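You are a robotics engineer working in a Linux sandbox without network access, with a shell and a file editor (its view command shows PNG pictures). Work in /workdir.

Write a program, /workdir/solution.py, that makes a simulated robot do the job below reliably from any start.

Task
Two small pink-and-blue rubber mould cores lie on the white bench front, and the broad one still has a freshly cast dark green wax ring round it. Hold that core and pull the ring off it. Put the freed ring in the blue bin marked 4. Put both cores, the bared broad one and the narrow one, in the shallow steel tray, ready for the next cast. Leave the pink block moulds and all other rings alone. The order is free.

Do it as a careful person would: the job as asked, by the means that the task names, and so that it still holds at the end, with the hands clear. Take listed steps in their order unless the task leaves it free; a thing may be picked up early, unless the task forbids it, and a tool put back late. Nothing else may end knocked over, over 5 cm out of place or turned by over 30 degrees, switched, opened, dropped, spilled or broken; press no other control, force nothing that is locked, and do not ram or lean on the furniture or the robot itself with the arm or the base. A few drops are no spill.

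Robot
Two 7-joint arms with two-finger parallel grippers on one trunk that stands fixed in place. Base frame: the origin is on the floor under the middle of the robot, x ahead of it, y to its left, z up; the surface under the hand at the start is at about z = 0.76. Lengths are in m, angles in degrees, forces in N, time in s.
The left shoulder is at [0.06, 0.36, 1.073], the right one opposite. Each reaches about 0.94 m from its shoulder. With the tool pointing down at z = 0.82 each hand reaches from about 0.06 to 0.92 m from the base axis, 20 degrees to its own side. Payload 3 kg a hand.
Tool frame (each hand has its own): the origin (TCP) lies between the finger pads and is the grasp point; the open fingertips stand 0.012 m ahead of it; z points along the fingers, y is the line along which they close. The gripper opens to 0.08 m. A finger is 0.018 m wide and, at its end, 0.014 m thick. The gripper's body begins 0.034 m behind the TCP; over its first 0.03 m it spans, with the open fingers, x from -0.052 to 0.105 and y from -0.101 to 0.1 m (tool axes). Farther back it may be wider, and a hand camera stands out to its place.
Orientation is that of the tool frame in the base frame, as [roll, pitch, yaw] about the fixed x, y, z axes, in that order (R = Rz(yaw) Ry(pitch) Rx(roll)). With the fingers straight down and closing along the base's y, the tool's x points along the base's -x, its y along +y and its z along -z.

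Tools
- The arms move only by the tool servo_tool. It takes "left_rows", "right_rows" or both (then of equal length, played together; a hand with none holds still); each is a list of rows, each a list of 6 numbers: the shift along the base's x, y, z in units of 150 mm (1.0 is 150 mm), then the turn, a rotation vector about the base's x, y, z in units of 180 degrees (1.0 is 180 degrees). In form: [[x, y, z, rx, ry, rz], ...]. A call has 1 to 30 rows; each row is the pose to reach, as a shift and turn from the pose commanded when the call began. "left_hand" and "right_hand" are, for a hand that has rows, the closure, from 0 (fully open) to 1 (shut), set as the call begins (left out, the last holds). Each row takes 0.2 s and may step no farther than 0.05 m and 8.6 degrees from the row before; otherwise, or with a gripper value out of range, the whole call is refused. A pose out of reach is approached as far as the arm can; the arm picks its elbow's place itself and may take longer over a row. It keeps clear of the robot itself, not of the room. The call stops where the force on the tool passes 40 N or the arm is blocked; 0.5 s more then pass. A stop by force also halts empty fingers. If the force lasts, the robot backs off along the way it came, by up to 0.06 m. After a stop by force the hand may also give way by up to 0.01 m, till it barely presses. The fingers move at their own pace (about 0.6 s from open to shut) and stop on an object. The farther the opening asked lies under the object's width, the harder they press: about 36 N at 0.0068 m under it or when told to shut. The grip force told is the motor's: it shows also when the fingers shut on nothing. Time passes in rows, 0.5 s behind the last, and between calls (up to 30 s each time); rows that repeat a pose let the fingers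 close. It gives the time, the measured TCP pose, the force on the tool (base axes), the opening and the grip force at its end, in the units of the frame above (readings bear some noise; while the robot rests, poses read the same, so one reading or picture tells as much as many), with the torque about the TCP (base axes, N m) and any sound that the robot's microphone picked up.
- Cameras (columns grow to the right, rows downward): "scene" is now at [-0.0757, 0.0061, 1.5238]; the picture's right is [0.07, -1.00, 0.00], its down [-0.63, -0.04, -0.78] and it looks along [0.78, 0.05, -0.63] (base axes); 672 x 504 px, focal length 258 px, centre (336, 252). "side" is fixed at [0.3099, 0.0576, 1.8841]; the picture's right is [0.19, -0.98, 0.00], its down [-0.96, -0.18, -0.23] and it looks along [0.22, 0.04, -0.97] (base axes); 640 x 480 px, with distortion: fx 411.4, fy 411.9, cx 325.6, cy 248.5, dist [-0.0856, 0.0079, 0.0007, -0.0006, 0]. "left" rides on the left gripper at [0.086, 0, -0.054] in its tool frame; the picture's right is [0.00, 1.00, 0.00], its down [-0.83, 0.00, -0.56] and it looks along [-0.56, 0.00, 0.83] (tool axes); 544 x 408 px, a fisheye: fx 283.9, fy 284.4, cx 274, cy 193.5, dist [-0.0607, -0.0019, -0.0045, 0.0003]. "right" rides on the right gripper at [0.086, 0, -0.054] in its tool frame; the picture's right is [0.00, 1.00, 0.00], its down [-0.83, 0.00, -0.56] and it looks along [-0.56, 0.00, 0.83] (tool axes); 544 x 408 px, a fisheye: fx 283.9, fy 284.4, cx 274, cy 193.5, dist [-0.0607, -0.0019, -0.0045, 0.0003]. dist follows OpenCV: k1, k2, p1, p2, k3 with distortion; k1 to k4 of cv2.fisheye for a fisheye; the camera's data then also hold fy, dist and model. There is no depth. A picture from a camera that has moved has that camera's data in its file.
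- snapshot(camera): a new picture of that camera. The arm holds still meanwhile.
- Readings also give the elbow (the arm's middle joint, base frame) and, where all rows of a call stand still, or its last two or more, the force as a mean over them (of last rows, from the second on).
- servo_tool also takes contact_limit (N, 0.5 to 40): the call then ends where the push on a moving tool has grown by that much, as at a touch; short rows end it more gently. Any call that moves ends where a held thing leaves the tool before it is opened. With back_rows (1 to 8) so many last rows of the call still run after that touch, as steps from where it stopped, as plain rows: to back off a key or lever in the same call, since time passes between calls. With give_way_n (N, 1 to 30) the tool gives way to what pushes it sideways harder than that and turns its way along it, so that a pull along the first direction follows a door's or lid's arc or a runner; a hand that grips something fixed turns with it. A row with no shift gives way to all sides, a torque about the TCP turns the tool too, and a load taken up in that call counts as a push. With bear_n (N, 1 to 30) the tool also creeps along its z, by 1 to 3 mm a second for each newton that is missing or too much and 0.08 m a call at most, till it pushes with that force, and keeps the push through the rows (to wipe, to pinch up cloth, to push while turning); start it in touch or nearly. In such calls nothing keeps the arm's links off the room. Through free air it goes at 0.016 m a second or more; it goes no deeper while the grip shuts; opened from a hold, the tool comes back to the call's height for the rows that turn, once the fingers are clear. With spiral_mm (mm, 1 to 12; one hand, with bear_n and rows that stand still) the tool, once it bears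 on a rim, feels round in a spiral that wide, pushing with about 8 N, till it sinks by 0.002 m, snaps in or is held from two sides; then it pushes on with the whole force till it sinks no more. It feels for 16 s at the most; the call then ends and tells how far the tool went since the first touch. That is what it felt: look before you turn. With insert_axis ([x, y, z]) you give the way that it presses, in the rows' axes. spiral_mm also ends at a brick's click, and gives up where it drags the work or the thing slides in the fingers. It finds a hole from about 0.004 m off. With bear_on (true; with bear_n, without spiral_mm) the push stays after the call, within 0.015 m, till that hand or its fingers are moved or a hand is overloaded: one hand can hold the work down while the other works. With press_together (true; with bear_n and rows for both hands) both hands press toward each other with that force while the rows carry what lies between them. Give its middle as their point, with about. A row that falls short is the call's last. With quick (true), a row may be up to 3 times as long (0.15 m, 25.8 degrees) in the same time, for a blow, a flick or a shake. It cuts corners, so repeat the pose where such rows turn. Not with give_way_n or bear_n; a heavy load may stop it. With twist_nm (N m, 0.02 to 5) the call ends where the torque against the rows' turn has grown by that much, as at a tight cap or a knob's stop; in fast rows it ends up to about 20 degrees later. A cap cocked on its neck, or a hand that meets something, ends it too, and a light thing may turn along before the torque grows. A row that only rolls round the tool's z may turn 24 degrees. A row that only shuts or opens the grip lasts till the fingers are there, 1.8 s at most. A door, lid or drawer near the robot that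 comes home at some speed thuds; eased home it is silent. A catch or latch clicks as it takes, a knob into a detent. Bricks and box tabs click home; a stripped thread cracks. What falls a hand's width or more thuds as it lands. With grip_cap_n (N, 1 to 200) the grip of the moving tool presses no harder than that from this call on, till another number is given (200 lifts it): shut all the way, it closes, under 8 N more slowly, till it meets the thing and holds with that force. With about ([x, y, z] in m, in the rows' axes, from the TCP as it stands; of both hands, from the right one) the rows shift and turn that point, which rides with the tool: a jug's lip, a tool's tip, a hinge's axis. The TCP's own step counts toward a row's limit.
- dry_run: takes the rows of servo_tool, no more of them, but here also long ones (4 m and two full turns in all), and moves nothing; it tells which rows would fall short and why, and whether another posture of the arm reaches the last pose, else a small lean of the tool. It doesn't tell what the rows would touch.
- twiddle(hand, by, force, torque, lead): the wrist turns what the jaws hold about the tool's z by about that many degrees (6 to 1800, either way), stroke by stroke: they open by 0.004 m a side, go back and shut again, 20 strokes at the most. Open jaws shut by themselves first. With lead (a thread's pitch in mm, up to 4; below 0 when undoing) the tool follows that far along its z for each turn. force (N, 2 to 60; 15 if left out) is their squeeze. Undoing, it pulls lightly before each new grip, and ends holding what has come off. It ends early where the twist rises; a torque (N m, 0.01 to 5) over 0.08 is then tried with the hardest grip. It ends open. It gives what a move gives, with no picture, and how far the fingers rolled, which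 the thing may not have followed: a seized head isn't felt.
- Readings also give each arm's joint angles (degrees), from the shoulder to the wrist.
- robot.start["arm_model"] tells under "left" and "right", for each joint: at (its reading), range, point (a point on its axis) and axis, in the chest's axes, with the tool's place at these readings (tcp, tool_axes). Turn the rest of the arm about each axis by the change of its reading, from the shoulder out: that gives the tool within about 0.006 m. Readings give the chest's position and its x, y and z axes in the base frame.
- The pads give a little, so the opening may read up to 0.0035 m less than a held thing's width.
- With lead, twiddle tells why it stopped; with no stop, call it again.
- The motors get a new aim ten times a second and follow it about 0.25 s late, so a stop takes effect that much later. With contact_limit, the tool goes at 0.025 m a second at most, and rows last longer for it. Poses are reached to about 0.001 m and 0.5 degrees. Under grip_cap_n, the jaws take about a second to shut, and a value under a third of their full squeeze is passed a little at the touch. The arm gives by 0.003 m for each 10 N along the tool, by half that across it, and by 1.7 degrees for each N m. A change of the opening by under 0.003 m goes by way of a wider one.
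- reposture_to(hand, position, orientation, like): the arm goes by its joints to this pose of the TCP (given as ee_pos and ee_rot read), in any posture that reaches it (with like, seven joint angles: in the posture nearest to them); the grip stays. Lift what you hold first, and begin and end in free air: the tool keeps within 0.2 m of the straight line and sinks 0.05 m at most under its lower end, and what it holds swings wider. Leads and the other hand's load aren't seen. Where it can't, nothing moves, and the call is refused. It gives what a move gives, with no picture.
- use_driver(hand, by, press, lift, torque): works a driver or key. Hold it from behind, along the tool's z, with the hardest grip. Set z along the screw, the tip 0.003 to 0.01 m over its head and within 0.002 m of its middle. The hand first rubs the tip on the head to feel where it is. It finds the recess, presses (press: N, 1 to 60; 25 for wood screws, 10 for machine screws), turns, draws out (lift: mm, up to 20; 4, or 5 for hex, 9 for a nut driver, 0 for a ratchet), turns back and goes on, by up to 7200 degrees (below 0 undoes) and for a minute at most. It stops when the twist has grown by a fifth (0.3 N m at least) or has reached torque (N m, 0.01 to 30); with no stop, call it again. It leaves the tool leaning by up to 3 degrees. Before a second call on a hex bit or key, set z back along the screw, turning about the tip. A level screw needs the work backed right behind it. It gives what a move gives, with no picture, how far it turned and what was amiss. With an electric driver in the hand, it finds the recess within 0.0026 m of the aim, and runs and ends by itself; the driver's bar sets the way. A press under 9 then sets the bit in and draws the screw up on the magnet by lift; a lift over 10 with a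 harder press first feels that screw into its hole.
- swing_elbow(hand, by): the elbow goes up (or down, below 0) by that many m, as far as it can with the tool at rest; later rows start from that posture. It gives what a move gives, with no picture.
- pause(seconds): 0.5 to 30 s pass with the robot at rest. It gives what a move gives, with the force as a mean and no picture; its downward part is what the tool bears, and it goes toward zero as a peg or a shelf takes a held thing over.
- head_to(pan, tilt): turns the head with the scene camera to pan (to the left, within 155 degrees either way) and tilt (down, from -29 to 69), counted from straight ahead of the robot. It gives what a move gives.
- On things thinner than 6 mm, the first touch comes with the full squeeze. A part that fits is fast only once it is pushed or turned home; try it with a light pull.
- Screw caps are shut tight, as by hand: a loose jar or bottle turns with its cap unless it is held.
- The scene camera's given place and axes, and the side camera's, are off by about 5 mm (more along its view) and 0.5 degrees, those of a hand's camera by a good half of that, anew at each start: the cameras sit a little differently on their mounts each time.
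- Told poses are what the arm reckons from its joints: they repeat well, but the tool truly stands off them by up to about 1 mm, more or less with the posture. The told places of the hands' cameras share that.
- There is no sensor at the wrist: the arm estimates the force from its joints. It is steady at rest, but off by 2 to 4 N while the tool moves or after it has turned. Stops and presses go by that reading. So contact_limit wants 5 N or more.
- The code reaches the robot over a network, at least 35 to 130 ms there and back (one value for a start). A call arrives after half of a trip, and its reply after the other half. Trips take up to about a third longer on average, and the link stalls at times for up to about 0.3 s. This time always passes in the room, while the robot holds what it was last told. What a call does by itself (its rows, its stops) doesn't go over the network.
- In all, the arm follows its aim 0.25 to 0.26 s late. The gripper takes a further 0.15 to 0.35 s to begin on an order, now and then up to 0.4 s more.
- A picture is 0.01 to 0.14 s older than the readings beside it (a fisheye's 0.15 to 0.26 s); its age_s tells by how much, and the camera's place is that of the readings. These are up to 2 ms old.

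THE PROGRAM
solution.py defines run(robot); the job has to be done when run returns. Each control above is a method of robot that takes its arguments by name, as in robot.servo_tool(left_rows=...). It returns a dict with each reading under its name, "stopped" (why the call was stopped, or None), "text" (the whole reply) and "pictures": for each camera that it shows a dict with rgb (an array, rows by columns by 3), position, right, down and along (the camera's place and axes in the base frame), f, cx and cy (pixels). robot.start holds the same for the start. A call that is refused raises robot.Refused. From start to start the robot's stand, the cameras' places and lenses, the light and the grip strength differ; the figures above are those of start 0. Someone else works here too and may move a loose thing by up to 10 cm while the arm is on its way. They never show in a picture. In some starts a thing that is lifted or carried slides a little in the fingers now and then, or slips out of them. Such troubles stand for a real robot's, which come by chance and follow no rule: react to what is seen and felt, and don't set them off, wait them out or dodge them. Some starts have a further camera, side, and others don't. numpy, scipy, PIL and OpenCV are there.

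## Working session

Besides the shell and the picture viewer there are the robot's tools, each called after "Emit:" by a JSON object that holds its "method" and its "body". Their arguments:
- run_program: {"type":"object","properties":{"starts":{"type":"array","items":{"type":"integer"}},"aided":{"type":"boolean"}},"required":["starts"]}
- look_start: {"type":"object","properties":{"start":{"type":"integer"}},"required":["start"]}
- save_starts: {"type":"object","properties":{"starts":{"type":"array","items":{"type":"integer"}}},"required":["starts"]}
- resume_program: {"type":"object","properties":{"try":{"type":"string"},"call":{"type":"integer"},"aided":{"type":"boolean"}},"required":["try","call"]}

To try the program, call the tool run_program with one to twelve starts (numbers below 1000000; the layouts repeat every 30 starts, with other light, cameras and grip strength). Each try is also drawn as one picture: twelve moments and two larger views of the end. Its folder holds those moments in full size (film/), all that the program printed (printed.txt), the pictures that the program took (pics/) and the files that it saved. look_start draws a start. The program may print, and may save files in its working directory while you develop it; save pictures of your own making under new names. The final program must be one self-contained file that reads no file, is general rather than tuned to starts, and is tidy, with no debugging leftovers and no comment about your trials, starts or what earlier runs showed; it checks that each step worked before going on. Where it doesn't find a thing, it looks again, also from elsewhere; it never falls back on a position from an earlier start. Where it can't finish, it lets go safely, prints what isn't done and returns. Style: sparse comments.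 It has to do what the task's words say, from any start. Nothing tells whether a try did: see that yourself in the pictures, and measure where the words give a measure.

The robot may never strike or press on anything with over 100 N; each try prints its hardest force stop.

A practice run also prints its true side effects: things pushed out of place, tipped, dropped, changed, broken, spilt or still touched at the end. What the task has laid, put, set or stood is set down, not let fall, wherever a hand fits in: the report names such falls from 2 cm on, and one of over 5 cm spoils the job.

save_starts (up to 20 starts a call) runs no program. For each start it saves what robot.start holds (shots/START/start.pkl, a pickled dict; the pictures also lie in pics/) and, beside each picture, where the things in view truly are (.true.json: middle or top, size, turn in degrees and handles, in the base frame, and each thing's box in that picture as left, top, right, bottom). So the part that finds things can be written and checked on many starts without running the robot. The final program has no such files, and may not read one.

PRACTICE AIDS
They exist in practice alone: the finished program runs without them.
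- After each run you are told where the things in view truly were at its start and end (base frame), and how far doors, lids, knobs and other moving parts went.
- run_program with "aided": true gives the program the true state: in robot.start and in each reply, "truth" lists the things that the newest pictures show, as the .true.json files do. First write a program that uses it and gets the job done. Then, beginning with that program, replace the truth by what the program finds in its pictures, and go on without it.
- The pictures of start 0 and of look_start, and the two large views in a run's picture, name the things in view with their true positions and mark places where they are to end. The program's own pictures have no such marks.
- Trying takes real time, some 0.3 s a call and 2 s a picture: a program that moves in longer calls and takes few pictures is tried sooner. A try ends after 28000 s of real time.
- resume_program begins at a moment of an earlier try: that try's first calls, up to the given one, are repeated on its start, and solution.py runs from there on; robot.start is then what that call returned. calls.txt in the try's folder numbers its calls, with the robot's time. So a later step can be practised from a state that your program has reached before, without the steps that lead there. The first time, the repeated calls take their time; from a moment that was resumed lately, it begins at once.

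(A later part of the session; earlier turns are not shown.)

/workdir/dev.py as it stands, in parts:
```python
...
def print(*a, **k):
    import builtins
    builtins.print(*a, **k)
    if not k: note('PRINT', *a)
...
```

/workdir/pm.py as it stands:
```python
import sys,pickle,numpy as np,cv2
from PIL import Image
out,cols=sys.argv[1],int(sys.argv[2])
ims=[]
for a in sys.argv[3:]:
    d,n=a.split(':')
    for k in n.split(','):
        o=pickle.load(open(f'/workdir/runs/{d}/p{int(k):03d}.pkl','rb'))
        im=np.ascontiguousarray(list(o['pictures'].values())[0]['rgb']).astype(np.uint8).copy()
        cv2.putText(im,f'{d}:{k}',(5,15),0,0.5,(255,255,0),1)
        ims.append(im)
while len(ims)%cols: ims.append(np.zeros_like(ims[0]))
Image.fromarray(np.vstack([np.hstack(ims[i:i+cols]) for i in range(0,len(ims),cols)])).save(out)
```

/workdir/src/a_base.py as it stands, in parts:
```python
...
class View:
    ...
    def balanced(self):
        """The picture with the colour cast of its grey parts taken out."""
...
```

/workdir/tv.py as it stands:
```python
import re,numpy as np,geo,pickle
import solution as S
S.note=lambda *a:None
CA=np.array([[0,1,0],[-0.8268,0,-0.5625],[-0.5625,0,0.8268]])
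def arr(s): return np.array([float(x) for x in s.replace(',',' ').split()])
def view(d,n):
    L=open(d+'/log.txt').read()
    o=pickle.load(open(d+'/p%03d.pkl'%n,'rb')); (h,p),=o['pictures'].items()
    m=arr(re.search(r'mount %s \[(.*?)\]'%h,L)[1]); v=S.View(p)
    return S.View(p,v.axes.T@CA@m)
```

Emit:
{"method": "run_program", "body": {"starts": [200,201,202,203,204,205], "aided": true}}

```text
start 200: the program ran to its end; ended at 454 s after 326 calls; force stops 0; side effects: none; picture: runs/015_start200/film.png
truly, at the start (base frame, m): broad mould core middle [0.498, -0.042, 0.769], turned 22.0 degrees; freshly cast wax ring middle [0.502, -0.026, 0.772], turned 22.0 degrees; parts bin marked four top [0.88, -0.059, 0.864], turned -100.0 degrees; steel ring tray top [0.49, 0.17, 0.763], turned -90.0 degrees; narrow mould core middle [0.562, -0.124, 0.766], turned -79.0 degrees; emergency stop middle [0.705, -0.487, 1.057], slid to 0.0 (shut 0.0, open 0.007); heat key middle [0.747, -0.441, 0.989], slid to -0.0 (shut 0.0, open 0.002); fan key middle [0.766, -0.419, 0.989], slid to -0.0 (shut 0.0, open 0.002); back key middle [0.786, -0.397, 0.989], slid to -0.0 (shut 0.0, open 0.002); power switch middle [0.695, -0.478, 0.964], turned to 90.0 degrees (shut 0.0, open 90.0); zero key middle [0.742, -0.437, 0.963], slid to -0.0 (shut 0.0, open 0.002); stop key middle [0.806, -0.375, 0.989], slid to -0.0 (shut 0.0, open 0.002); time minus key middle [0.762, -0.415, 0.963], slid to -0.0 (shut 0.0, open 0.002); time plus key middle [0.782, -0.393, 0.963], slid to -0.0 (shut 0.0, open 0.002); start key middle [0.826, -0.353, 0.989], slid to -0.0 (shut 0.0, open 0.002); temp minus key middle [0.802, -0.371, 0.963], slid to -0.0 (shut 0.0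, open 0.002)
truly, at the end (base frame, m): broad mould core middle [0.487, 0.194, 0.769], turned 179.0 degrees; freshly cast wax ring middle [0.811, -0.054, 0.868], turned -175.0 degrees; parts bin marked four top [0.881, -0.059, 0.864], turned -100.0 degrees; steel ring tray top [0.49, 0.17, 0.763], turned -90.0 degrees; narrow mould core middle [0.478, 0.144, 0.769], turned -1.0 degrees; sample case lid middle [0.474, 0.605, 0.789], turned to -0.0 degrees (shut 0.0, open 105.0); emergency stop middle [0.705, -0.487, 1.057], slid to 0.0 (shut 0.0, open 0.007); sample case middle [0.475, 0.605, 0.773], turned -90.0 degrees; power switch middle [0.695, -0.478, 0.964], turned to 90.0 degrees (shut 0.0, open 90.0); work card middle [0.545, 0.436, 0.76], its own corners [[0.534, 0.526, 0.76], [0.464, 0.395, 0.761], [0.557, 0.346, 0.76], [0.627, 0.476, 0.76]], 100% lying open; wax ring middle [0.619, 0.525, 0.776], turned -87.0 degrees; ring mould middle [0.608, 0.525, 0.77], turned -87.0 degrees; heat key middle [0.747, -0.441, 0.989], slid to -0.0 (shut 0.0, open 0.002); zero key middle [0.742, -0.437, 0.963], slid to -0.0 (shut 0.0, open 0.002); mould top middle [0.595, 0.583, 0.769], turned -79.0 degrees; talc pouch middle [0.524, -0.246, 0.778]
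truly, parts that move: emergency stop slides from 0 (shut) to 7 (open) mm: 0 at the start, 0 to 0 on the way, 0 at the end; heat key slides from 0 (shut) to 2 (open) mm: -0 at the start, -0 to -0 on the way, -0 at the end; fan key slides from 0 (shut) to 2 (open) mm: -0 at the start, -0 to -0 on the way, -0 at the end; back key slides from 0 (shut) to 2 (open) mm: -0 at the start, -0 to -0 on the way, -0 at the end; power switch turns from 0 (shut) to 90 (open) degrees: 90 at the start, 90 to 90 on the way, 90 at the end; zero key slides from 0 (shut) to 2 (open) mm: -0 at the start, -0 to -0 on the way, -0 at the end; stop key slides from 0 (shut) to 2 (open) mm: -0 at the start, -0 to -0 on the way, -0 at the end; time minus key slides from 0 (shut) to 2 (open) mm: -0 at the start, -0 to -0 on the way, -0 at the end
Setback: the tray was not found.
Setback: the tray was not found.
Setback: the tray was not found.
Done.

start 201: the program ran to its end; ended at 469 s after 371 calls; force stops 0; side effects: core on the floor; picture: runs/015_start201/film.png
truly, at the start (base frame, m): broad mould core middle [0.448, 0.008, 0.769], turned 22.0 degrees; freshly cast wax ring middle [0.452, 0.024, 0.772], turned 22.0 degrees; parts bin marked four top [0.83, -0.008, 0.864], turned -100.0 degrees; steel ring tray top [0.44, 0.22, 0.763], turned -90.0 degrees; narrow mould core middle [0.512, -0.074, 0.766], turned -79.0 degrees; emergency stop middle [0.655, -0.437, 1.057], slid to 0.0 (shut 0.0, open 0.007); fan key middle [0.717, -0.368, 0.989], slid to -0.0 (shut 0.0, open 0.002); heat key middle [0.697, -0.39, 0.989], slid to -0.0 (shut 0.0, open 0.002); back key middle [0.736, -0.347, 0.989], slid to -0.0 (shut 0.0, open 0.002); stop key middle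 [0.756, -0.325, 0.989], slid to -0.0 (shut 0.0, open 0.002); start key middle [0.776, -0.303, 0.989], slid to -0.0 (shut 0.0, open 0.002); time minus key middle [0.712, -0.365, 0.963], slid to -0.0 (shut 0.0, open 0.002); zero key middle [0.693, -0.387, 0.963], slid to -0.0 (shut 0.0, open 0.002); time plus key middle [0.732, -0.343, 0.963], slid to -0.0 (shut 0.0, open 0.002); temp minus key middle [0.752, -0.321, 0.963], slid to -0.0 (shut 0.0, open 0.002); power switch middle [0.645, -0.428, 0.964], turned to 90.0 degrees (shut 0.0, open 90.0)
truly, at the end (base frame, m): broad mould core middle [0.42, 0.193, 0.769], turned 0.0 degrees; freshly cast wax ring middle [0.758, -0.006, 0.868], turned -175.0 degrees; parts bin marked four top [0.831, -0.008, 0.864], turned -100.0 degrees; steel ring tray top [0.44, 0.22, 0.763], turned -90.0 degrees; narrow mould core middle [0.401, -0.391, 0.006], turned 104.0 degrees; emergency stop middle [0.655, -0.437, 1.057], slid to 0.0 (shut 0.0, open 0.007); power switch middle [0.645, -0.428, 0.964], turned to 90.0 degrees (shut 0.0, open 90.0); sample case lid middle [0.424, 0.655, 0.789], turned to -0.0 degrees (shut 0.0, open 105.0); work card middle [0.495, 0.486, 0.76], its own corners [[0.484, 0.576, 0.76], [0.414, 0.445, 0.761], [0.507, 0.396, 0.76], [0.576, 0.527, 0.76]], 100% lying open; sample case middle [0.425, 0.655, 0.773], turned -90.0 degrees; heat key middle [0.697, -0.39, 0.989], slid to -0.0 (shut 0.0, open 0.002); zero key middle [0.693, -0.387, 0.963], slid to -0.0 (shut 0.0, open 0.002); wax ring middle [0.569, 0.576, 0.776], turned -87.0 degrees; ring mould middle [0.557, 0.575, 0.77], turned -87.0 degrees; fan key middle [0.717, -0.368, 0.989], slid to -0.0 (shut 0.0, open 0.002); time minus key middle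 [0.712, -0.365, 0.963], slid to -0.0 (shut 0.0, open 0.002)
truly, parts that move: emergency stop slides from 0 (shut) to 7 (open) mm: 0 at the start, 0 to 0 on the way, 0 at the end; fan key slides from 0 (shut) to 2 (open) mm: -0 at the start, -0 to -0 on the way, -0 at the end; heat key slides from 0 (shut) to 2 (open) mm: -0 at the start, -0 to -0 on the way, -0 at the end; back key slides from 0 (shut) to 2 (open) mm: -0 at the start, -0 to -0 on the way, -0 at the end; stop key slides from 0 (shut) to 2 (open) mm: -0 at the start, -0 to -0 on the way, -0 at the end; start key slides from 0 (shut) to 2 (open) mm: -0 at the start, -0 to -0 on the way, -0 at the end; time minus key slides from 0 (shut) to 2 (open) mm: -0 at the start, -0 to -0 on the way, -0 at the end; zero key slides from 0 (shut) to 2 (open) mm: -0 at the start, -0 to -0 on the way, -0 at the end
Setback: the narrow core was not found.
Setback: the narrow core was not found.
Setback: the narrow core was not found.
Not done: the narrow core is not in the tray.

start 202: the program ran to its end; ended at 348 s after 236 calls; force stops 0; side effects: ring tray was pushed out of place; picture: runs/015_start202/film.png
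truly, at the start (base frame, m): broad mould core middle [0.448, -0.042, 0.769], turned 22.0 degrees; freshly cast wax ring middle [0.452, -0.026, 0.772], turned 22.0 degrees; parts bin marked four top [0.83, -0.058, 0.864], turned -100.0 degrees; steel ring tray top [0.44, 0.17, 0.763], turned -90.0 degrees; narrow mould core middle [0.512, -0.124, 0.766], turned -79.0 degrees; emergency stop middle [0.655, -0.487, 1.057], slid to 0.0 (shut 0.0, open 0.007); heat key middle [0.697, -0.44, 0.989], slid to -0.0 (shut 0.0, open 0.002); fan key middle [0.717, -0.418, 0.989], slid to -0.0 (shut 0.0, open 0.002); back key middle [0.736, -0.397, 0.989], slid to -0.0 (shut 0.0, open 0.002); stop key middle [0.756, -0.375, 0.989], slid to -0.0 (shut 0.0, open 0.002); power switch middle [0.645, -0.478, 0.964], turned to 90.0 degrees (shut 0.0, open 90.0); zero key middle [0.693, -0.437, 0.963], slid to -0.0 (shut 0.0, open 0.002); time minus key middle [0.712, -0.415, 0.963], slid to -0.0 (shut 0.0, open 0.002); start key middle [0.776, -0.353, 0.989], slid to -0.0 (shut 0.0, open 0.002); time plus key middle [0.732, -0.393, 0.963], slid to -0.0 (shut 0.0, open 0.002); temp minus key middle [0.752, -0.371, 0.963], slid to -0.0 (shut 0.0, open 0.002)
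truly, at the end (base frame, m): broad mould core middle [0.457, -0.136, 0.766], turned 180.0 degrees; freshly cast wax ring middle [0.761, -0.046, 0.868], turned -174.0 degrees; parts bin marked four top [0.83, -0.058, 0.864], turned -100.0 degrees; steel ring tray top [0.439, 0.269, 0.763], turned -91.0 degrees; narrow mould core middle [0.429, 0.248, 0.769], turned -91.0 degrees; emergency stop middle [0.655, -0.487, 1.057], slid to 0.0 (shut 0.0, open 0.007); power switch middle [0.645, -0.478, 0.964], turned to 90.0 degrees (shut 0.0, open 90.0); sample case lid middle [0.424, 0.605, 0.789], turned to -0.0 degrees (shut 0.0, open 105.0); sample case middle [0.425, 0.605, 0.773], turned -90.0 degrees; work card middle [0.495, 0.436, 0.76], its own corners [[0.484, 0.526, 0.76], [0.414, 0.395, 0.761], [0.507, 0.346, 0.76], [0.576, 0.477, 0.76]], 100% lying open; heat key middle [0.697, -0.44, 0.989], slid to -0.0 (shut 0.0, open 0.002); zero key middle [0.693, -0.437, 0.963], slid to -0.0 (shut 0.0, open 0.002); wax ring middle [0.569, 0.526, 0.776], turned -87.0 degrees; ring mould middle [0.557, 0.525, 0.77], turned -87.0 degrees; fan key middle [0.717, -0.418, 0.989], slid to -0.0 (shut 0.0, open 0.002); mould top middle [0.545, 0.583, 0.769], turned -79.0 degrees
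truly, parts that move: emergency stop slides from 0 (shut) to 7 (open) mm: 0 at the start, 0 to 0 on the way, 0 at the end; heat key slides from 0 (shut) to 2 (open) mm: -0 at the start, -0 to -0 on the way, -0 at the end; fan key slides from 0 (shut) to 2 (open) mm: -0 at the start, -0 to -0 on the way, -0 at the end; back key slides from 0 (shut) to 2 (open) mm: -0 at the start, -0 to -0 on the way, -0 at the end; stop key slides from 0 (shut) to 2 (open) mm: -0 at the start, -0 to -0 on the way, -0 at the end; power switch turns from 0 (shut) to 90 (open) degrees: 90 at the start, 90 to 90 on the way, 90 at the end; zero key slides from 0 (shut) to 2 (open) mm: -0 at the start, -0 to -0 on the way, -0 at the end; time minus key slides from 0 (shut) to 2 (open) mm: -0 at the start, -0 to -0 on the way, -0 at the end
Setback: the right arm fell short.
Setback: the right arm fell short.
Setback: the right arm fell short.
Setback: the right arm fell short.
Setback: the right arm fell short.
Setback: the right arm fell short.
Setback: the right arm fell short.
Not done: the broad core is not in the tray.

start 203: the program ran to its end; ended at 334 s after 242 calls; force stops 0; side effects: none; picture: runs/015_start203/film.png
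truly, at the start (base frame, m): broad mould core middle [0.498, -0.042, 0.769], turned 22.0 degrees; freshly cast wax ring middle [0.502, -0.026, 0.772], turned 22.0 degrees; parts bin marked four top [0.88, -0.058, 0.864], turned -100.0 degrees; steel ring tray top [0.49, 0.17, 0.763], turned -90.0 degrees; narrow mould core middle [0.562, -0.124, 0.766], turned -79.0 degrees; emergency stop middle [0.705, -0.487, 1.057], slid to 0.0 (shut 0.0, open 0.007); heat key middle [0.747, -0.44, 0.989], slid to -0.0 (shut 0.0, open 0.002); power switch middle [0.695, -0.478, 0.964], turned to 90.0 degrees (shut 0.0, open 90.0); fan key middle [0.767, -0.418, 0.989], slid to -0.0 (shut 0.0, open 0.002); back key middle [0.786, -0.397, 0.989], slid to -0.0 (shut 0.0, open 0.002); zero key middle [0.743, -0.437, 0.963], slid to -0.0 (shut 0.0, open 0.002); time minus key middle [0.762, -0.415, 0.963], slid to -0.0 (shut 0.0, open 0.002); stop key middle [0.806, -0.375, 0.989], slid to -0.0 (shut 0.0, open 0.002); time plus key middle [0.782, -0.393, 0.963], slid to -0.0 (shut 0.0, open 0.002); start key middle [0.826, -0.353, 0.989], slid to -0.0 (shut 0.0, open 0.002); temp minus key middle [0.802, -0.371, 0.963], slid to -0.0 (shut 0.0, open 0.002)
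truly, at the end (base frame, m): broad mould core middle [0.49, 0.193, 0.769], turned 179.0 degrees; freshly cast wax ring middle [0.81, -0.054, 0.868], turned -176.0 degrees; parts bin marked four top [0.881, -0.058, 0.864], turned -100.0 degrees; steel ring tray top [0.49, 0.17, 0.763], turned -90.0 degrees; narrow mould core middle [0.483, 0.145, 0.769], turned -90.0 degrees; sample case lid middle [0.474, 0.605, 0.789], turned to -0.0 degrees (shut 0.0, open 105.0); emergency stop middle [0.705, -0.487, 1.057], slid to 0.0 (shut 0.0, open 0.007); sample case middle [0.475, 0.605, 0.773], turned -90.0 degrees; power switch middle [0.695, -0.478, 0.964], turned to 90.0 degrees (shut 0.0, open 90.0); work card middle [0.545, 0.436, 0.76], its own corners [[0.534, 0.526, 0.76], [0.464, 0.395, 0.761], [0.557, 0.346, 0.76], [0.626, 0.477, 0.76]], 100% lying open; wax ring middle [0.619, 0.526, 0.776], turned -87.0 degrees; heat key middle [0.747, -0.44, 0.989], slid to -0.0 (shut 0.0, open 0.002); ring mould middle [0.607, 0.525, 0.77], turned -87.0 degrees; zero key middle [0.743, -0.437, 0.963], slid to -0.0 (shut 0.0, open 0.002); mould top middle [0.595, 0.583, 0.769], turned -79.0 degrees; talc pouch middle [0.524, -0.246, 0.778]
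truly, parts that move: emergency stop slides from 0 (shut) to 7 (open) mm: 0 at the start, 0 to 0 on the way, 0 at the end; heat key slides from 0 (shut) to 2 (open) mm: -0 at the start, -0 to -0 on the way, -0 at the end; power switch turns from 0 (shut) to 90 (open) degrees: 90 at the start, 90 to 90 on the way, 90 at the end; fan key slides from 0 (shut) to 2 (open) mm: -0 at the start, -0 to -0 on the way, -0 at the end; back key slides from 0 (shut) to 2 (open) mm: -0 at the start, -0 to -0 on the way, -0 at the end; zero key slides from 0 (shut) to 2 (open) mm: -0 at the start, -0 to -0 on the way, -0 at the end; time minus key slides from 0 (shut) to 2 (open) mm: -0 at the start, -0 to -0 on the way, -0 at the end; stop key slides from 0 (shut) to 2 (open) mm: -0 at the start, -0 to -0 on the way, -0 at the end
Done.

start 204: the program ran to its end; ended at 292 s after 208 calls; force stops 0; side effects: ring tray was pushed out of place; picture: runs/015_start204/film.png
truly, at the start (base frame, m): broad mould core middle [0.448, 0.008, 0.769], turned 22.0 degrees; freshly cast wax ring middle [0.452, 0.024, 0.772], turned 22.0 degrees; parts bin marked four top [0.83, -0.008, 0.864], turned -100.0 degrees; steel ring tray top [0.44, 0.22, 0.763], turned -90.0 degrees; narrow mould core middle [0.512, -0.074, 0.766], turned -79.0 degrees; emergency stop middle [0.655, -0.437, 1.057], slid to 0.0 (shut 0.0, open 0.007); back key middle [0.736, -0.347, 0.989], slid to -0.0 (shut 0.0, open 0.002); fan key middle [0.717, -0.368, 0.989], slid to -0.0 (shut 0.0, open 0.002); stop key middle [0.756, -0.325, 0.989], slid to -0.0 (shut 0.0, open 0.002); heat key middle [0.697, -0.39, 0.989], slid to -0.0 (shut 0.0, open 0.002); start key middle [0.776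, -0.303, 0.989], slid to -0.0 (shut 0.0, open 0.002); time plus key middle [0.732, -0.343, 0.963], slid to -0.0 (shut 0.0, open 0.002); time minus key middle [0.712, -0.365, 0.963], slid to -0.0 (shut 0.0, open 0.002); temp minus key middle [0.752, -0.321, 0.963], slid to -0.0 (shut 0.0, open 0.002); zero key middle [0.693, -0.387, 0.963], slid to -0.0 (shut 0.0, open 0.002); temp plus key middle [0.771, -0.299, 0.963], slid to -0.0 (shut 0.0, open 0.002)
truly, at the end (base frame, m): broad mould core middle [0.393, 0.32, 0.769], turned -155.0 degrees; freshly cast wax ring middle [0.76, -0.003, 0.868], turned -175.0 degrees; parts bin marked four top [0.831, -0.008, 0.864], turned -100.0 degrees; steel ring tray top [0.41, 0.286, 0.763], turned -65.0 degrees; narrow mould core middle [0.408, 0.261, 0.769], turned -155.0 degrees; emergency stop middle [0.655, -0.437, 1.057], slid to 0.0 (shut 0.0, open 0.007); power switch middle [0.645, -0.428, 0.964], turned to 90.0 degrees (shut 0.0, open 90.0); sample case lid middle [0.424, 0.655, 0.789], turned to -0.0 degrees (shut 0.0, open 105.0); work card middle [0.495, 0.486, 0.76], its own corners [[0.484, 0.576, 0.76], [0.414, 0.445, 0.761], [0.507, 0.396, 0.76], [0.576, 0.527, 0.76]], 100% lying open; sample case middle [0.425, 0.655, 0.773], turned -90.0 degrees; heat key middle [0.697, -0.39, 0.989], slid to -0.0 (shut 0.0, open 0.002); steel ring tray middle [0.41, 0.286, 0.768], turned -65.0 degrees; zero key middle [0.693, -0.387, 0.963], slid to -0.0 (shut 0.0, open 0.002); wax ring middle [0.569, 0.576, 0.776], turned -87.0 degrees; ring mould middle [0.557, 0.575, 0.77], turned -87.0 degrees; fan key middle [0.717, -0.368, 0.989], slid to -0.0 (shut 0.0, open 0.002)
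truly, parts that move: emergency stop slides from 0 (shut) to 7 (open) mm: 0 at the start, 0 to 0 on the way, 0 at the end; back key slides from 0 (shut) to 2 (open) mm: -0 at the start, -0 to -0 on the way, -0 at the end; fan key slides from 0 (shut) to 2 (open) mm: -0 at the start, -0 to -0 on the way, -0 at the end; stop key slides from 0 (shut) to 2 (open) mm: -0 at the start, -0 to -0 on the way, -0 at the end; heat key slides from 0 (shut) to 2 (open) mm: -0 at the start, -0 to -0 on the way, -0 at the end; start key slides from 0 (shut) to 2 (open) mm: -0 at the start, -0 to -0 on the way, -0 at the end; time plus key slides from 0 (shut) to 2 (open) mm: -0 at the start, -0 to -0 on the way, -0 at the end; time minus key slides from 0 (shut) to 2 (open) mm: -0 at the start, -0 to -0 on the way, -0 at the end
Done.

start 205: the program ran to its end; ended at 303 s after 222 calls; force stops 1, the hardest at 40 N; side effects: none; picture: runs/015_start205/film.png
truly, at the start (base frame, m): broad mould core middle [0.448, -0.042, 0.769], turned 22.0 degrees; freshly cast wax ring middle [0.452, -0.026, 0.772], turned 22.0 degrees; parts bin marked four top [0.83, -0.059, 0.864], turned -100.0 degrees; steel ring tray top [0.44, 0.17, 0.763], turned -90.0 degrees; narrow mould core middle [0.512, -0.124, 0.766], turned -79.0 degrees; emergency stop middle [0.655, -0.487, 1.057], slid to 0.0 (shut 0.0, open 0.007); wax ring middle [0.823, 0.228, 0.896], turned -16.0 degrees; wax ring middle [0.828, 0.222, 0.89], turned -160.0 degrees; wax ring middle [0.796, 0.265, 0.885], turned -114.0 degrees; wax ring middle [0.816, 0.204, 0.874], turned -95.0 degrees; back key middle [0.736, -0.397, 0.989], slid to -0.0 (shut 0.0, open 0.002); wax ring middle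 [0.822, 0.246, 0.896], turned 173.0 degrees; fan key middle [0.716, -0.419, 0.989], slid to -0.0 (shut 0.0, open 0.002); wax ring middle [0.815, 0.235, 0.881], turned -137.0 degrees; stop key middle [0.756, -0.375, 0.989], slid to -0.0 (shut 0.0, open 0.002); wax ring middle [0.817, 0.224, 0.883], turned 163.0 degrees
truly, at the end (base frame, m): broad mould core middle [0.438, 0.195, 0.769], turned 178.0 degrees; freshly cast wax ring middle [0.76, -0.056, 0.868], turned -175.0 degrees; parts bin marked four top [0.83, -0.059, 0.864], turned -100.0 degrees; steel ring tray top [0.44, 0.17, 0.763], turned -90.0 degrees; narrow mould core middle [0.432, 0.144, 0.769], turned -90.0 degrees; emergency stop middle [0.655, -0.487, 1.057], slid to 0.0 (shut 0.0, open 0.007); power switch middle [0.645, -0.478, 0.964], turned to 90.0 degrees (shut 0.0, open 90.0); sample case lid middle [0.424, 0.605, 0.789], turned to -0.0 degrees (shut 0.0, open 105.0); sample case middle [0.425, 0.605, 0.773], turned -90.0 degrees; work card middle [0.495, 0.436, 0.76], its own corners [[0.484, 0.526, 0.76], [0.414, 0.395, 0.761], [0.507, 0.346, 0.76], [0.577, 0.476, 0.76]], 100% lying open; heat key middle [0.697, -0.441, 0.989], slid to -0.0 (shut 0.0, open 0.002); zero key middle [0.692, -0.437, 0.963], slid to -0.0 (shut 0.0, open 0.002); wax ring middle [0.569, 0.525, 0.776], turned -87.0 degrees; ring mould middle [0.558, 0.525, 0.77], turned -87.0 degrees; fan key middle [0.716, -0.419, 0.989], slid to -0.0 (shut 0.0, open 0.002); mould top middle [0.545, 0.583, 0.769], turned -79.0 degrees
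truly, parts that move: emergency stop slides from 0 (shut) to 7 (open) mm: 0 at the start, 0 to 0 on the way, 0 at the end; back key slides from 0 (shut) to 2 (open) mm: -0 at the start, -0 to -0 on the way, -0 at the end; fan key slides from 0 (shut) to 2 (open) mm: -0 at the start, -0 to -0 on the way, -0 at the end; stop key slides from 0 (shut) to 2 (open) mm: -0 at the start, -0 to -0 on the way, -0 at the end; power switch turns from 0 (shut) to 90 (open) degrees: 90 at the start, 90 to 90 on the way, 90 at the end; shallow bench drawer slides from 0 (shut) to 155 (open) mm: 0 at the start, 0 to 0 on the way, 0 at the end; heat key slides from 0 (shut) to 2 (open) mm: -0 at the start, -0 to -0 on the way, -0 at the end; sample case lid turns from 0 (shut) to 105 (open) degrees: -0 at the start, -0 to -0 on the way, -0 at the end
Done.
```

```bash
cd /workdir && echo 200; grep -E "^tray|PRINT|SCRAM|STEP" runs/015_start200/log.txt | cut -c1-60 | head -24 | tr '\n' '|'; echo; echo 201; grep -B12 -A1 "SCRAMBLED" runs/015_start201/log.txt | cut -c1-170; echo 202; grep -m1 -B8 -A4 "PRINT" runs/015_start202/log.txt | cut -c1-170; echo 205; grep -B3 -A6 -E "stopped" runs/015_start205/log.txt | cut -c1-220 | head -30
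```

```text
200
tray [ 0.4884  0.1685 -0.1119] 0.7645|==== SCRAMBLED 84|tray [ 0.4883  0.1686 -0.1753] 0.7563|STEP narrow fetch narrow|STEP narrow tray_core right|tray [0.5834 0.2574 1.6986] 0.2613|tray [  0.5788   0.2976 -31.6886] 0.2583|tray [0.541  0.173  1.2623] 0.3904|tray [ 0.3863  0.1714 -0.6739] 0.2852|tray [ 4.77200e-01  3.87000e-02 -8.65455e+01] 0.324|tray [ 0.4875  0.1236 -0.8737] 0.3185|tray [ 0.7157 -0.1464 85.9761] 0.4893|tray [  0.5714  -0.2385 -77.7055] 0.2682|tray [ 0.4801 -0.3041  1.2392] 0.2193|tray [ 0.7179 -0.166  85.611 ] 0.4324|PRINT Setback: the tray was not found.|STEP narrow tray_core right|tray [ 0.4878  0.1682 -0.2391] 0.8308|tray [ 0.5124  0.113  87.4758] 0.2876|tray [ 0.5867  0.1937 13.0004] 0.2621|tray [  0.7195   0.2278 -81.4368] 0.3925|tray [  0.4037   0.3004 -86.888 ] 0.2785|tray [ 4.70300e-01  7.19000e-02 -7.98135e+01] 0.3502|tray [ 0.4865  0.0989 80.6719] 0.3133|
201
      T narrow mould core [0.314, 0.17, 0.878] -90.0 0 [0.872, 0.884]
  #115 snap right
  #116 servo r 20 t 145.4 [0.3303, -0.4794, 1.0997] [180, 0, -180] F [-2.6, 0.9, -1.1] w 0.08 0.0138 q [-4, -51, -16, 156, -13, 74, -11] 
      T narrow mould core [0.334, -0.479, 1.093] -90.0 0 [1.087, 1.099]
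  #117 servo l 10 t 148.1 [0.5502, 0.37, 0.8845] [180, 0, 180] F [-1.8, -0.3, -2.2] w 0.08 0.0138 q [9, 9, -10, 139, 2, 32, -3] 
  #119 snap left
  #120 servo l 5 t 150.8 [0.4296, 0.3699, 0.8859] [180, 0, 180] F [1.2, -2.4, -0.6] w 0.08 0.0138 q [8, -9, -10, 162, -4, 27, 1] 
  #122 snap left
  #123 servo l 2 t 152.9 [0.4189, 0.3747, 0.8844] [180, 0, 180] F [0.6, -0.9, -0.1] w 0.08 0.0138 q [7, -10, -10, 164, -4, 26, 1] 
  #125 snap left
scramble trouble the narrow core was not found
  #126 servo l 9 t 156.3 [0.3299, 0.4801, 1.1001] [-180, 0, -180] F [0.4, -2.2, -0.4] w 0.08 0.0138 q [-5, -51, -16, 156, -13, 74, -12] 
==== SCRAMBLED 126
  #127 servo l 10 t 158.9 [0.4201, 0.1892, 0.9096] [-180, -10, -180] F [-0.5, -0.5, -0.8] w 0.08 0.0138 q [16, -5, 8, 150, 7, 45, 19] 
202
  #216 servo l 6 t 314.9 [0.7765, -0.0074, 1.0606] [-180, 20, 170] F [-1.2, -1.3, -1.4] w 0.08 0.0174 q [19, 40, 14, 68, -18, 55, 26] 
  #218 snap left
new wax 98 973 753 [-0.0569 -0.0091  0.008 ]
  #219 servo l 6 t 318.0 [0.6117, -0.0201, 1.0304] [180, 0, 180] F [2.0, -1.2, -1.6] w 0.08 0.0174 q [20, 24, 17, 93, -8, 64, 39] 
STEP broad tray_core right
  #220 servo l 17 t 322.1 [0.3295, 0.4794, 1.0996] [180, 0, 180] F [0.2, -3.1, -1.9] w 0.08 0.0174 q [-7, -50, -14, 156, -11, 74, -13] 
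  #221 servo r 13 t 325.3 [0.4461, 0.1522, 0.9026] [166, -2, -178] F [4.2, 7.0, -2.7] w 0.08 0.0174 q [164, -86, -91, 108, -84, 73, 90] 
      T broad mould core [0.454, 0.154, 0.898] 39.0 80 [0.888, 0.908]
PRINT Setback: the right arm fell short.
STEP broad tray_core right
  #222 servo r 4 t 326.1 [0.4459, 0.1521, 0.9023] [166, -2, -178] F [4.0, 6.6, -2.5] w 0.08 0.0174 q [164, -86, -92, 108, -84, 73, 90] 
PRINT Setback: the right arm fell short.
STEP broad tray_core right
205
  #68 servo r 5 t 87.4 [0.5081, -0.1244, 0.7945] [180, 0, -170] F [-1.8, -0.2, 1.6] w 0.08 0.0334 q [7, 25, 18, 134, -20, 23, 31] 
  #70 snap right
again narrow m=1.00 [ 0.5129 -0.1236  0.7658] ypr=[11. -2.  0.] bot=0.7598
  #71 servo r 10 t 91.3 [0.5087, -0.1238, 0.7727] [180, 0, -170] F [1.0, -0.3, 0.6] w 0.08 0.0334 q [9, 28, 16, 133, -22, 20, 33] stopped in row 10 (right hand): the force on the tool passed its limit at 40 N (the readin
  #72 servo r 2 t 92.3 [0.5089, -0.1237, 0.7738] [180, 0, -170] F [1.5, 0.6, -0.6] w 0.08 0.0334 q [9, 28, 16, 133, -21, 20, 33] 
  #73 servo r 1 t 93.5 [0.5089, -0.1237, 0.7737] [180, 0, -170] F [0.7, 0.7, -0.6] w 0.08 0.0141 q [9, 28, 16, 133, -21, 20, 33] 
  #74 servo r 5 t 95.1 [0.5086, -0.1241, 0.8035] [180, 0, -170] F [0.3, -0.1, 0.2] w 0.08 0.0141 q [7, 24, 18, 135, -18, 24, 30] 
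      T narrow mould core [0.512, -0.124, 0.796] -80.0 0 [0.79, 0.802]
  #76 snap right
held right narrow m=0.98 [ 0.5128 -0.1231  0.7958] ypr=[11. -2.  0.] bot=0.7897 | in hand narrow m=0.98 [-0.0042 -0.      0.0076] ypr=[ 180.    2. -180.] bot=0.0018 [0.98]
```

```bash
cd /workdir && grep "passed its limit" runs/015_start205/log.txt | cut -c130-; grep -A200 SCRAMBLED runs/015_start202/log.txt | grep -E "grasps|servo r|repos r|STEP" | sed -E 's/ F \[[^]]*\]//' | cut -c1-140 | sed -n '28,46p'; grep -A8 -m2 "STEP narrow tray_core" runs/015_start200/log.txt | cut -c1-100
```

```text
 stopped in row 10 (right hand): the force on the tool passed its limit at 40 N (the readings are from after the stop)
  #160 servo r 3 t 233.1 [0.4401, -0.0849, 0.8501] [180, 0, 180] w 0.08 0.08 q [-14, 17, 46, 142, -26, 28, 54] 
  #163 servo r 4 t 235.8 [0.4408, -0.1664, 0.8498] [-180, 0, 180] w 0.08 0.08 q [-25, 9, 48, 151, -18, 24, 40] 
grasps [(1.6, 'left', 0.033), (2.0, 'right', 0.033), (2.9, 'left', 0.033), (2.9, 'left', 0.033)] 0.0885
  #168 servo r 17 t 243.6 [0.4175, -0.1181, 0.8479] [-180, 0, 60] w 0.08 0.0331 q [113, 28, -72, 147, 51, 35, 119] 
  #171 servo r 5 t 246.5 [0.4201, -0.1182, 0.7945] [180, 0, 59] w 0.08 0.0331 q [102, 36, -58, 143, 65, 33, 110] 
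  #174 servo r 10 t 250.5 [0.4193, -0.1189, 0.7737] [180, 0, 59] w 0.08 0.0331 q [98, 39, -53, 142, 70, 32, 107] 
  #175 servo r 1 t 251.7 [0.4193, -0.1189, 0.7737] [180, 0, 59] w 0.08 0.0174 q [98, 39, -53, 142, 70, 32, 107] 
  #176 servo r 5 t 253.3 [0.4194, -0.1189, 0.8036] [180, 0, 59] w 0.08 0.0174 q [104, 35, -60, 144, 64, 34, 111] 
STEP cast pull_ring right
  #179 servo r 5 t 256.3 [0.4187, -0.1188, 0.9101] [180, 0, 59] w 0.08 0.0174 q [129, 44, -92, 145, 58, 54, 114] 
  #180 servo r 19 t 260.7 [0.4399, -0.1402, 0.9093] [122, -7, -170] w 0.08 0.0174 q [133, -12, -121, 146, 65, 55, -46] 
  #203 servo r 3 t 285.3 [0.4398, -0.1998, 0.9096] [123, -6, -170] w 0.0043 0.0174 q [125, -10, -122, 146, 58, 61, -48] 
STEP ring bin_ring left
STEP broad tray_core right
  #221 servo r 13 t 325.3 [0.4461, 0.1522, 0.9026] [166, -2, -178] w 0.08 0.0174 q [164, -86, -91, 108, -84, 73, 90] 
STEP broad tray_core right
  #222 servo r 4 t 326.1 [0.4459, 0.1521, 0.9023] [166, -2, -178] w 0.08 0.0174 q [164, -86, -92, 108, -84, 73, 90] 
STEP broad tray_core right
  #223 servo r 4 t 326.9 [0.4459, 0.1521, 0.9023] [166, -2, -178] w 0.08 0.0174 q [164, -86, -92, 108, -84, 73, 90] 
STEP narrow tray_core right
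  #131 servo r 13 t 187.0 [0.4981, 0.1683, 0.9] [-180, 0, -180] F [-0.3, -0.4, 0.0] w 0.0799 0.0317 
      T narrow mould core [0.499, 0.168, 0.894] -1.0 1 [0.888, 0.9]
  #133 snap right
tray [0.5834 0.2574 1.6986] 0.2613
  #134 servo r 2 t 190.1 [0.46, 0.1701, 0.8997] [-180, 0, 180] F [-1.5, -0.1, -1.9] w 0.0799 0.0317 
      T narrow mould core [0.461, 0.17, 0.894] -1.0 1 [0.887, 0.9]
  #136 snap right
tray [  0.5788   0.2976 -31.6886] 0.2583
--
STEP narrow tray_core right
  #161 servo r 12 t 226.6 [0.4986, 0.1686, 0.9002] [180, 0, -180] F [-0.9, -0.2, 0.2] w 0.0799 0.031
      T narrow mould core [0.499, 0.169, 0.894] 0.0 1 [0.888, 0.9]
  #163 snap right
tray [ 0.4878  0.1682 -0.2391] 0.8308
  #165 servo r 4 t 230.8 [0.4778, 0.1442, 0.8228] [180, 0, 180] F [-1.6, 0.8, -0.9] w 0.0799 0.0317 
      T narrow mould core [0.478, 0.144, 0.817] -1.0 1 [0.811, 0.823]
  #167 snap right
held right narrow m=0.82 [0.4776 0.1443 0.8177] ypr=[93. -4. -4.] bot=0.8110 | in hand narrow m=0.82
```

```bash
cd /workdir && python3 pm.py v/a.png 2 015_start200:133,163 && cat > t1.py <<'E'
from tv import *
for n in (133,163):
    v=view('runs/015_start200',n)
    print(v.smooth[130,275],v.balanced[130,275], v.smooth[130,60],v.balanced[130,60])
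E
python3 t1.py
```

```text
[254.9415  254.63017 254.55754] [231.73697 254.43866 282.33682] [253.74973 243.88185 227.1048 ] [230.65367 243.69843 251.88823]
[253.73119 251.00974 244.45891] [231.42232 250.80873 270.2947 ] [252.71303 236.80145 219.98853] [230.49368 236.61182 243.23817]
```

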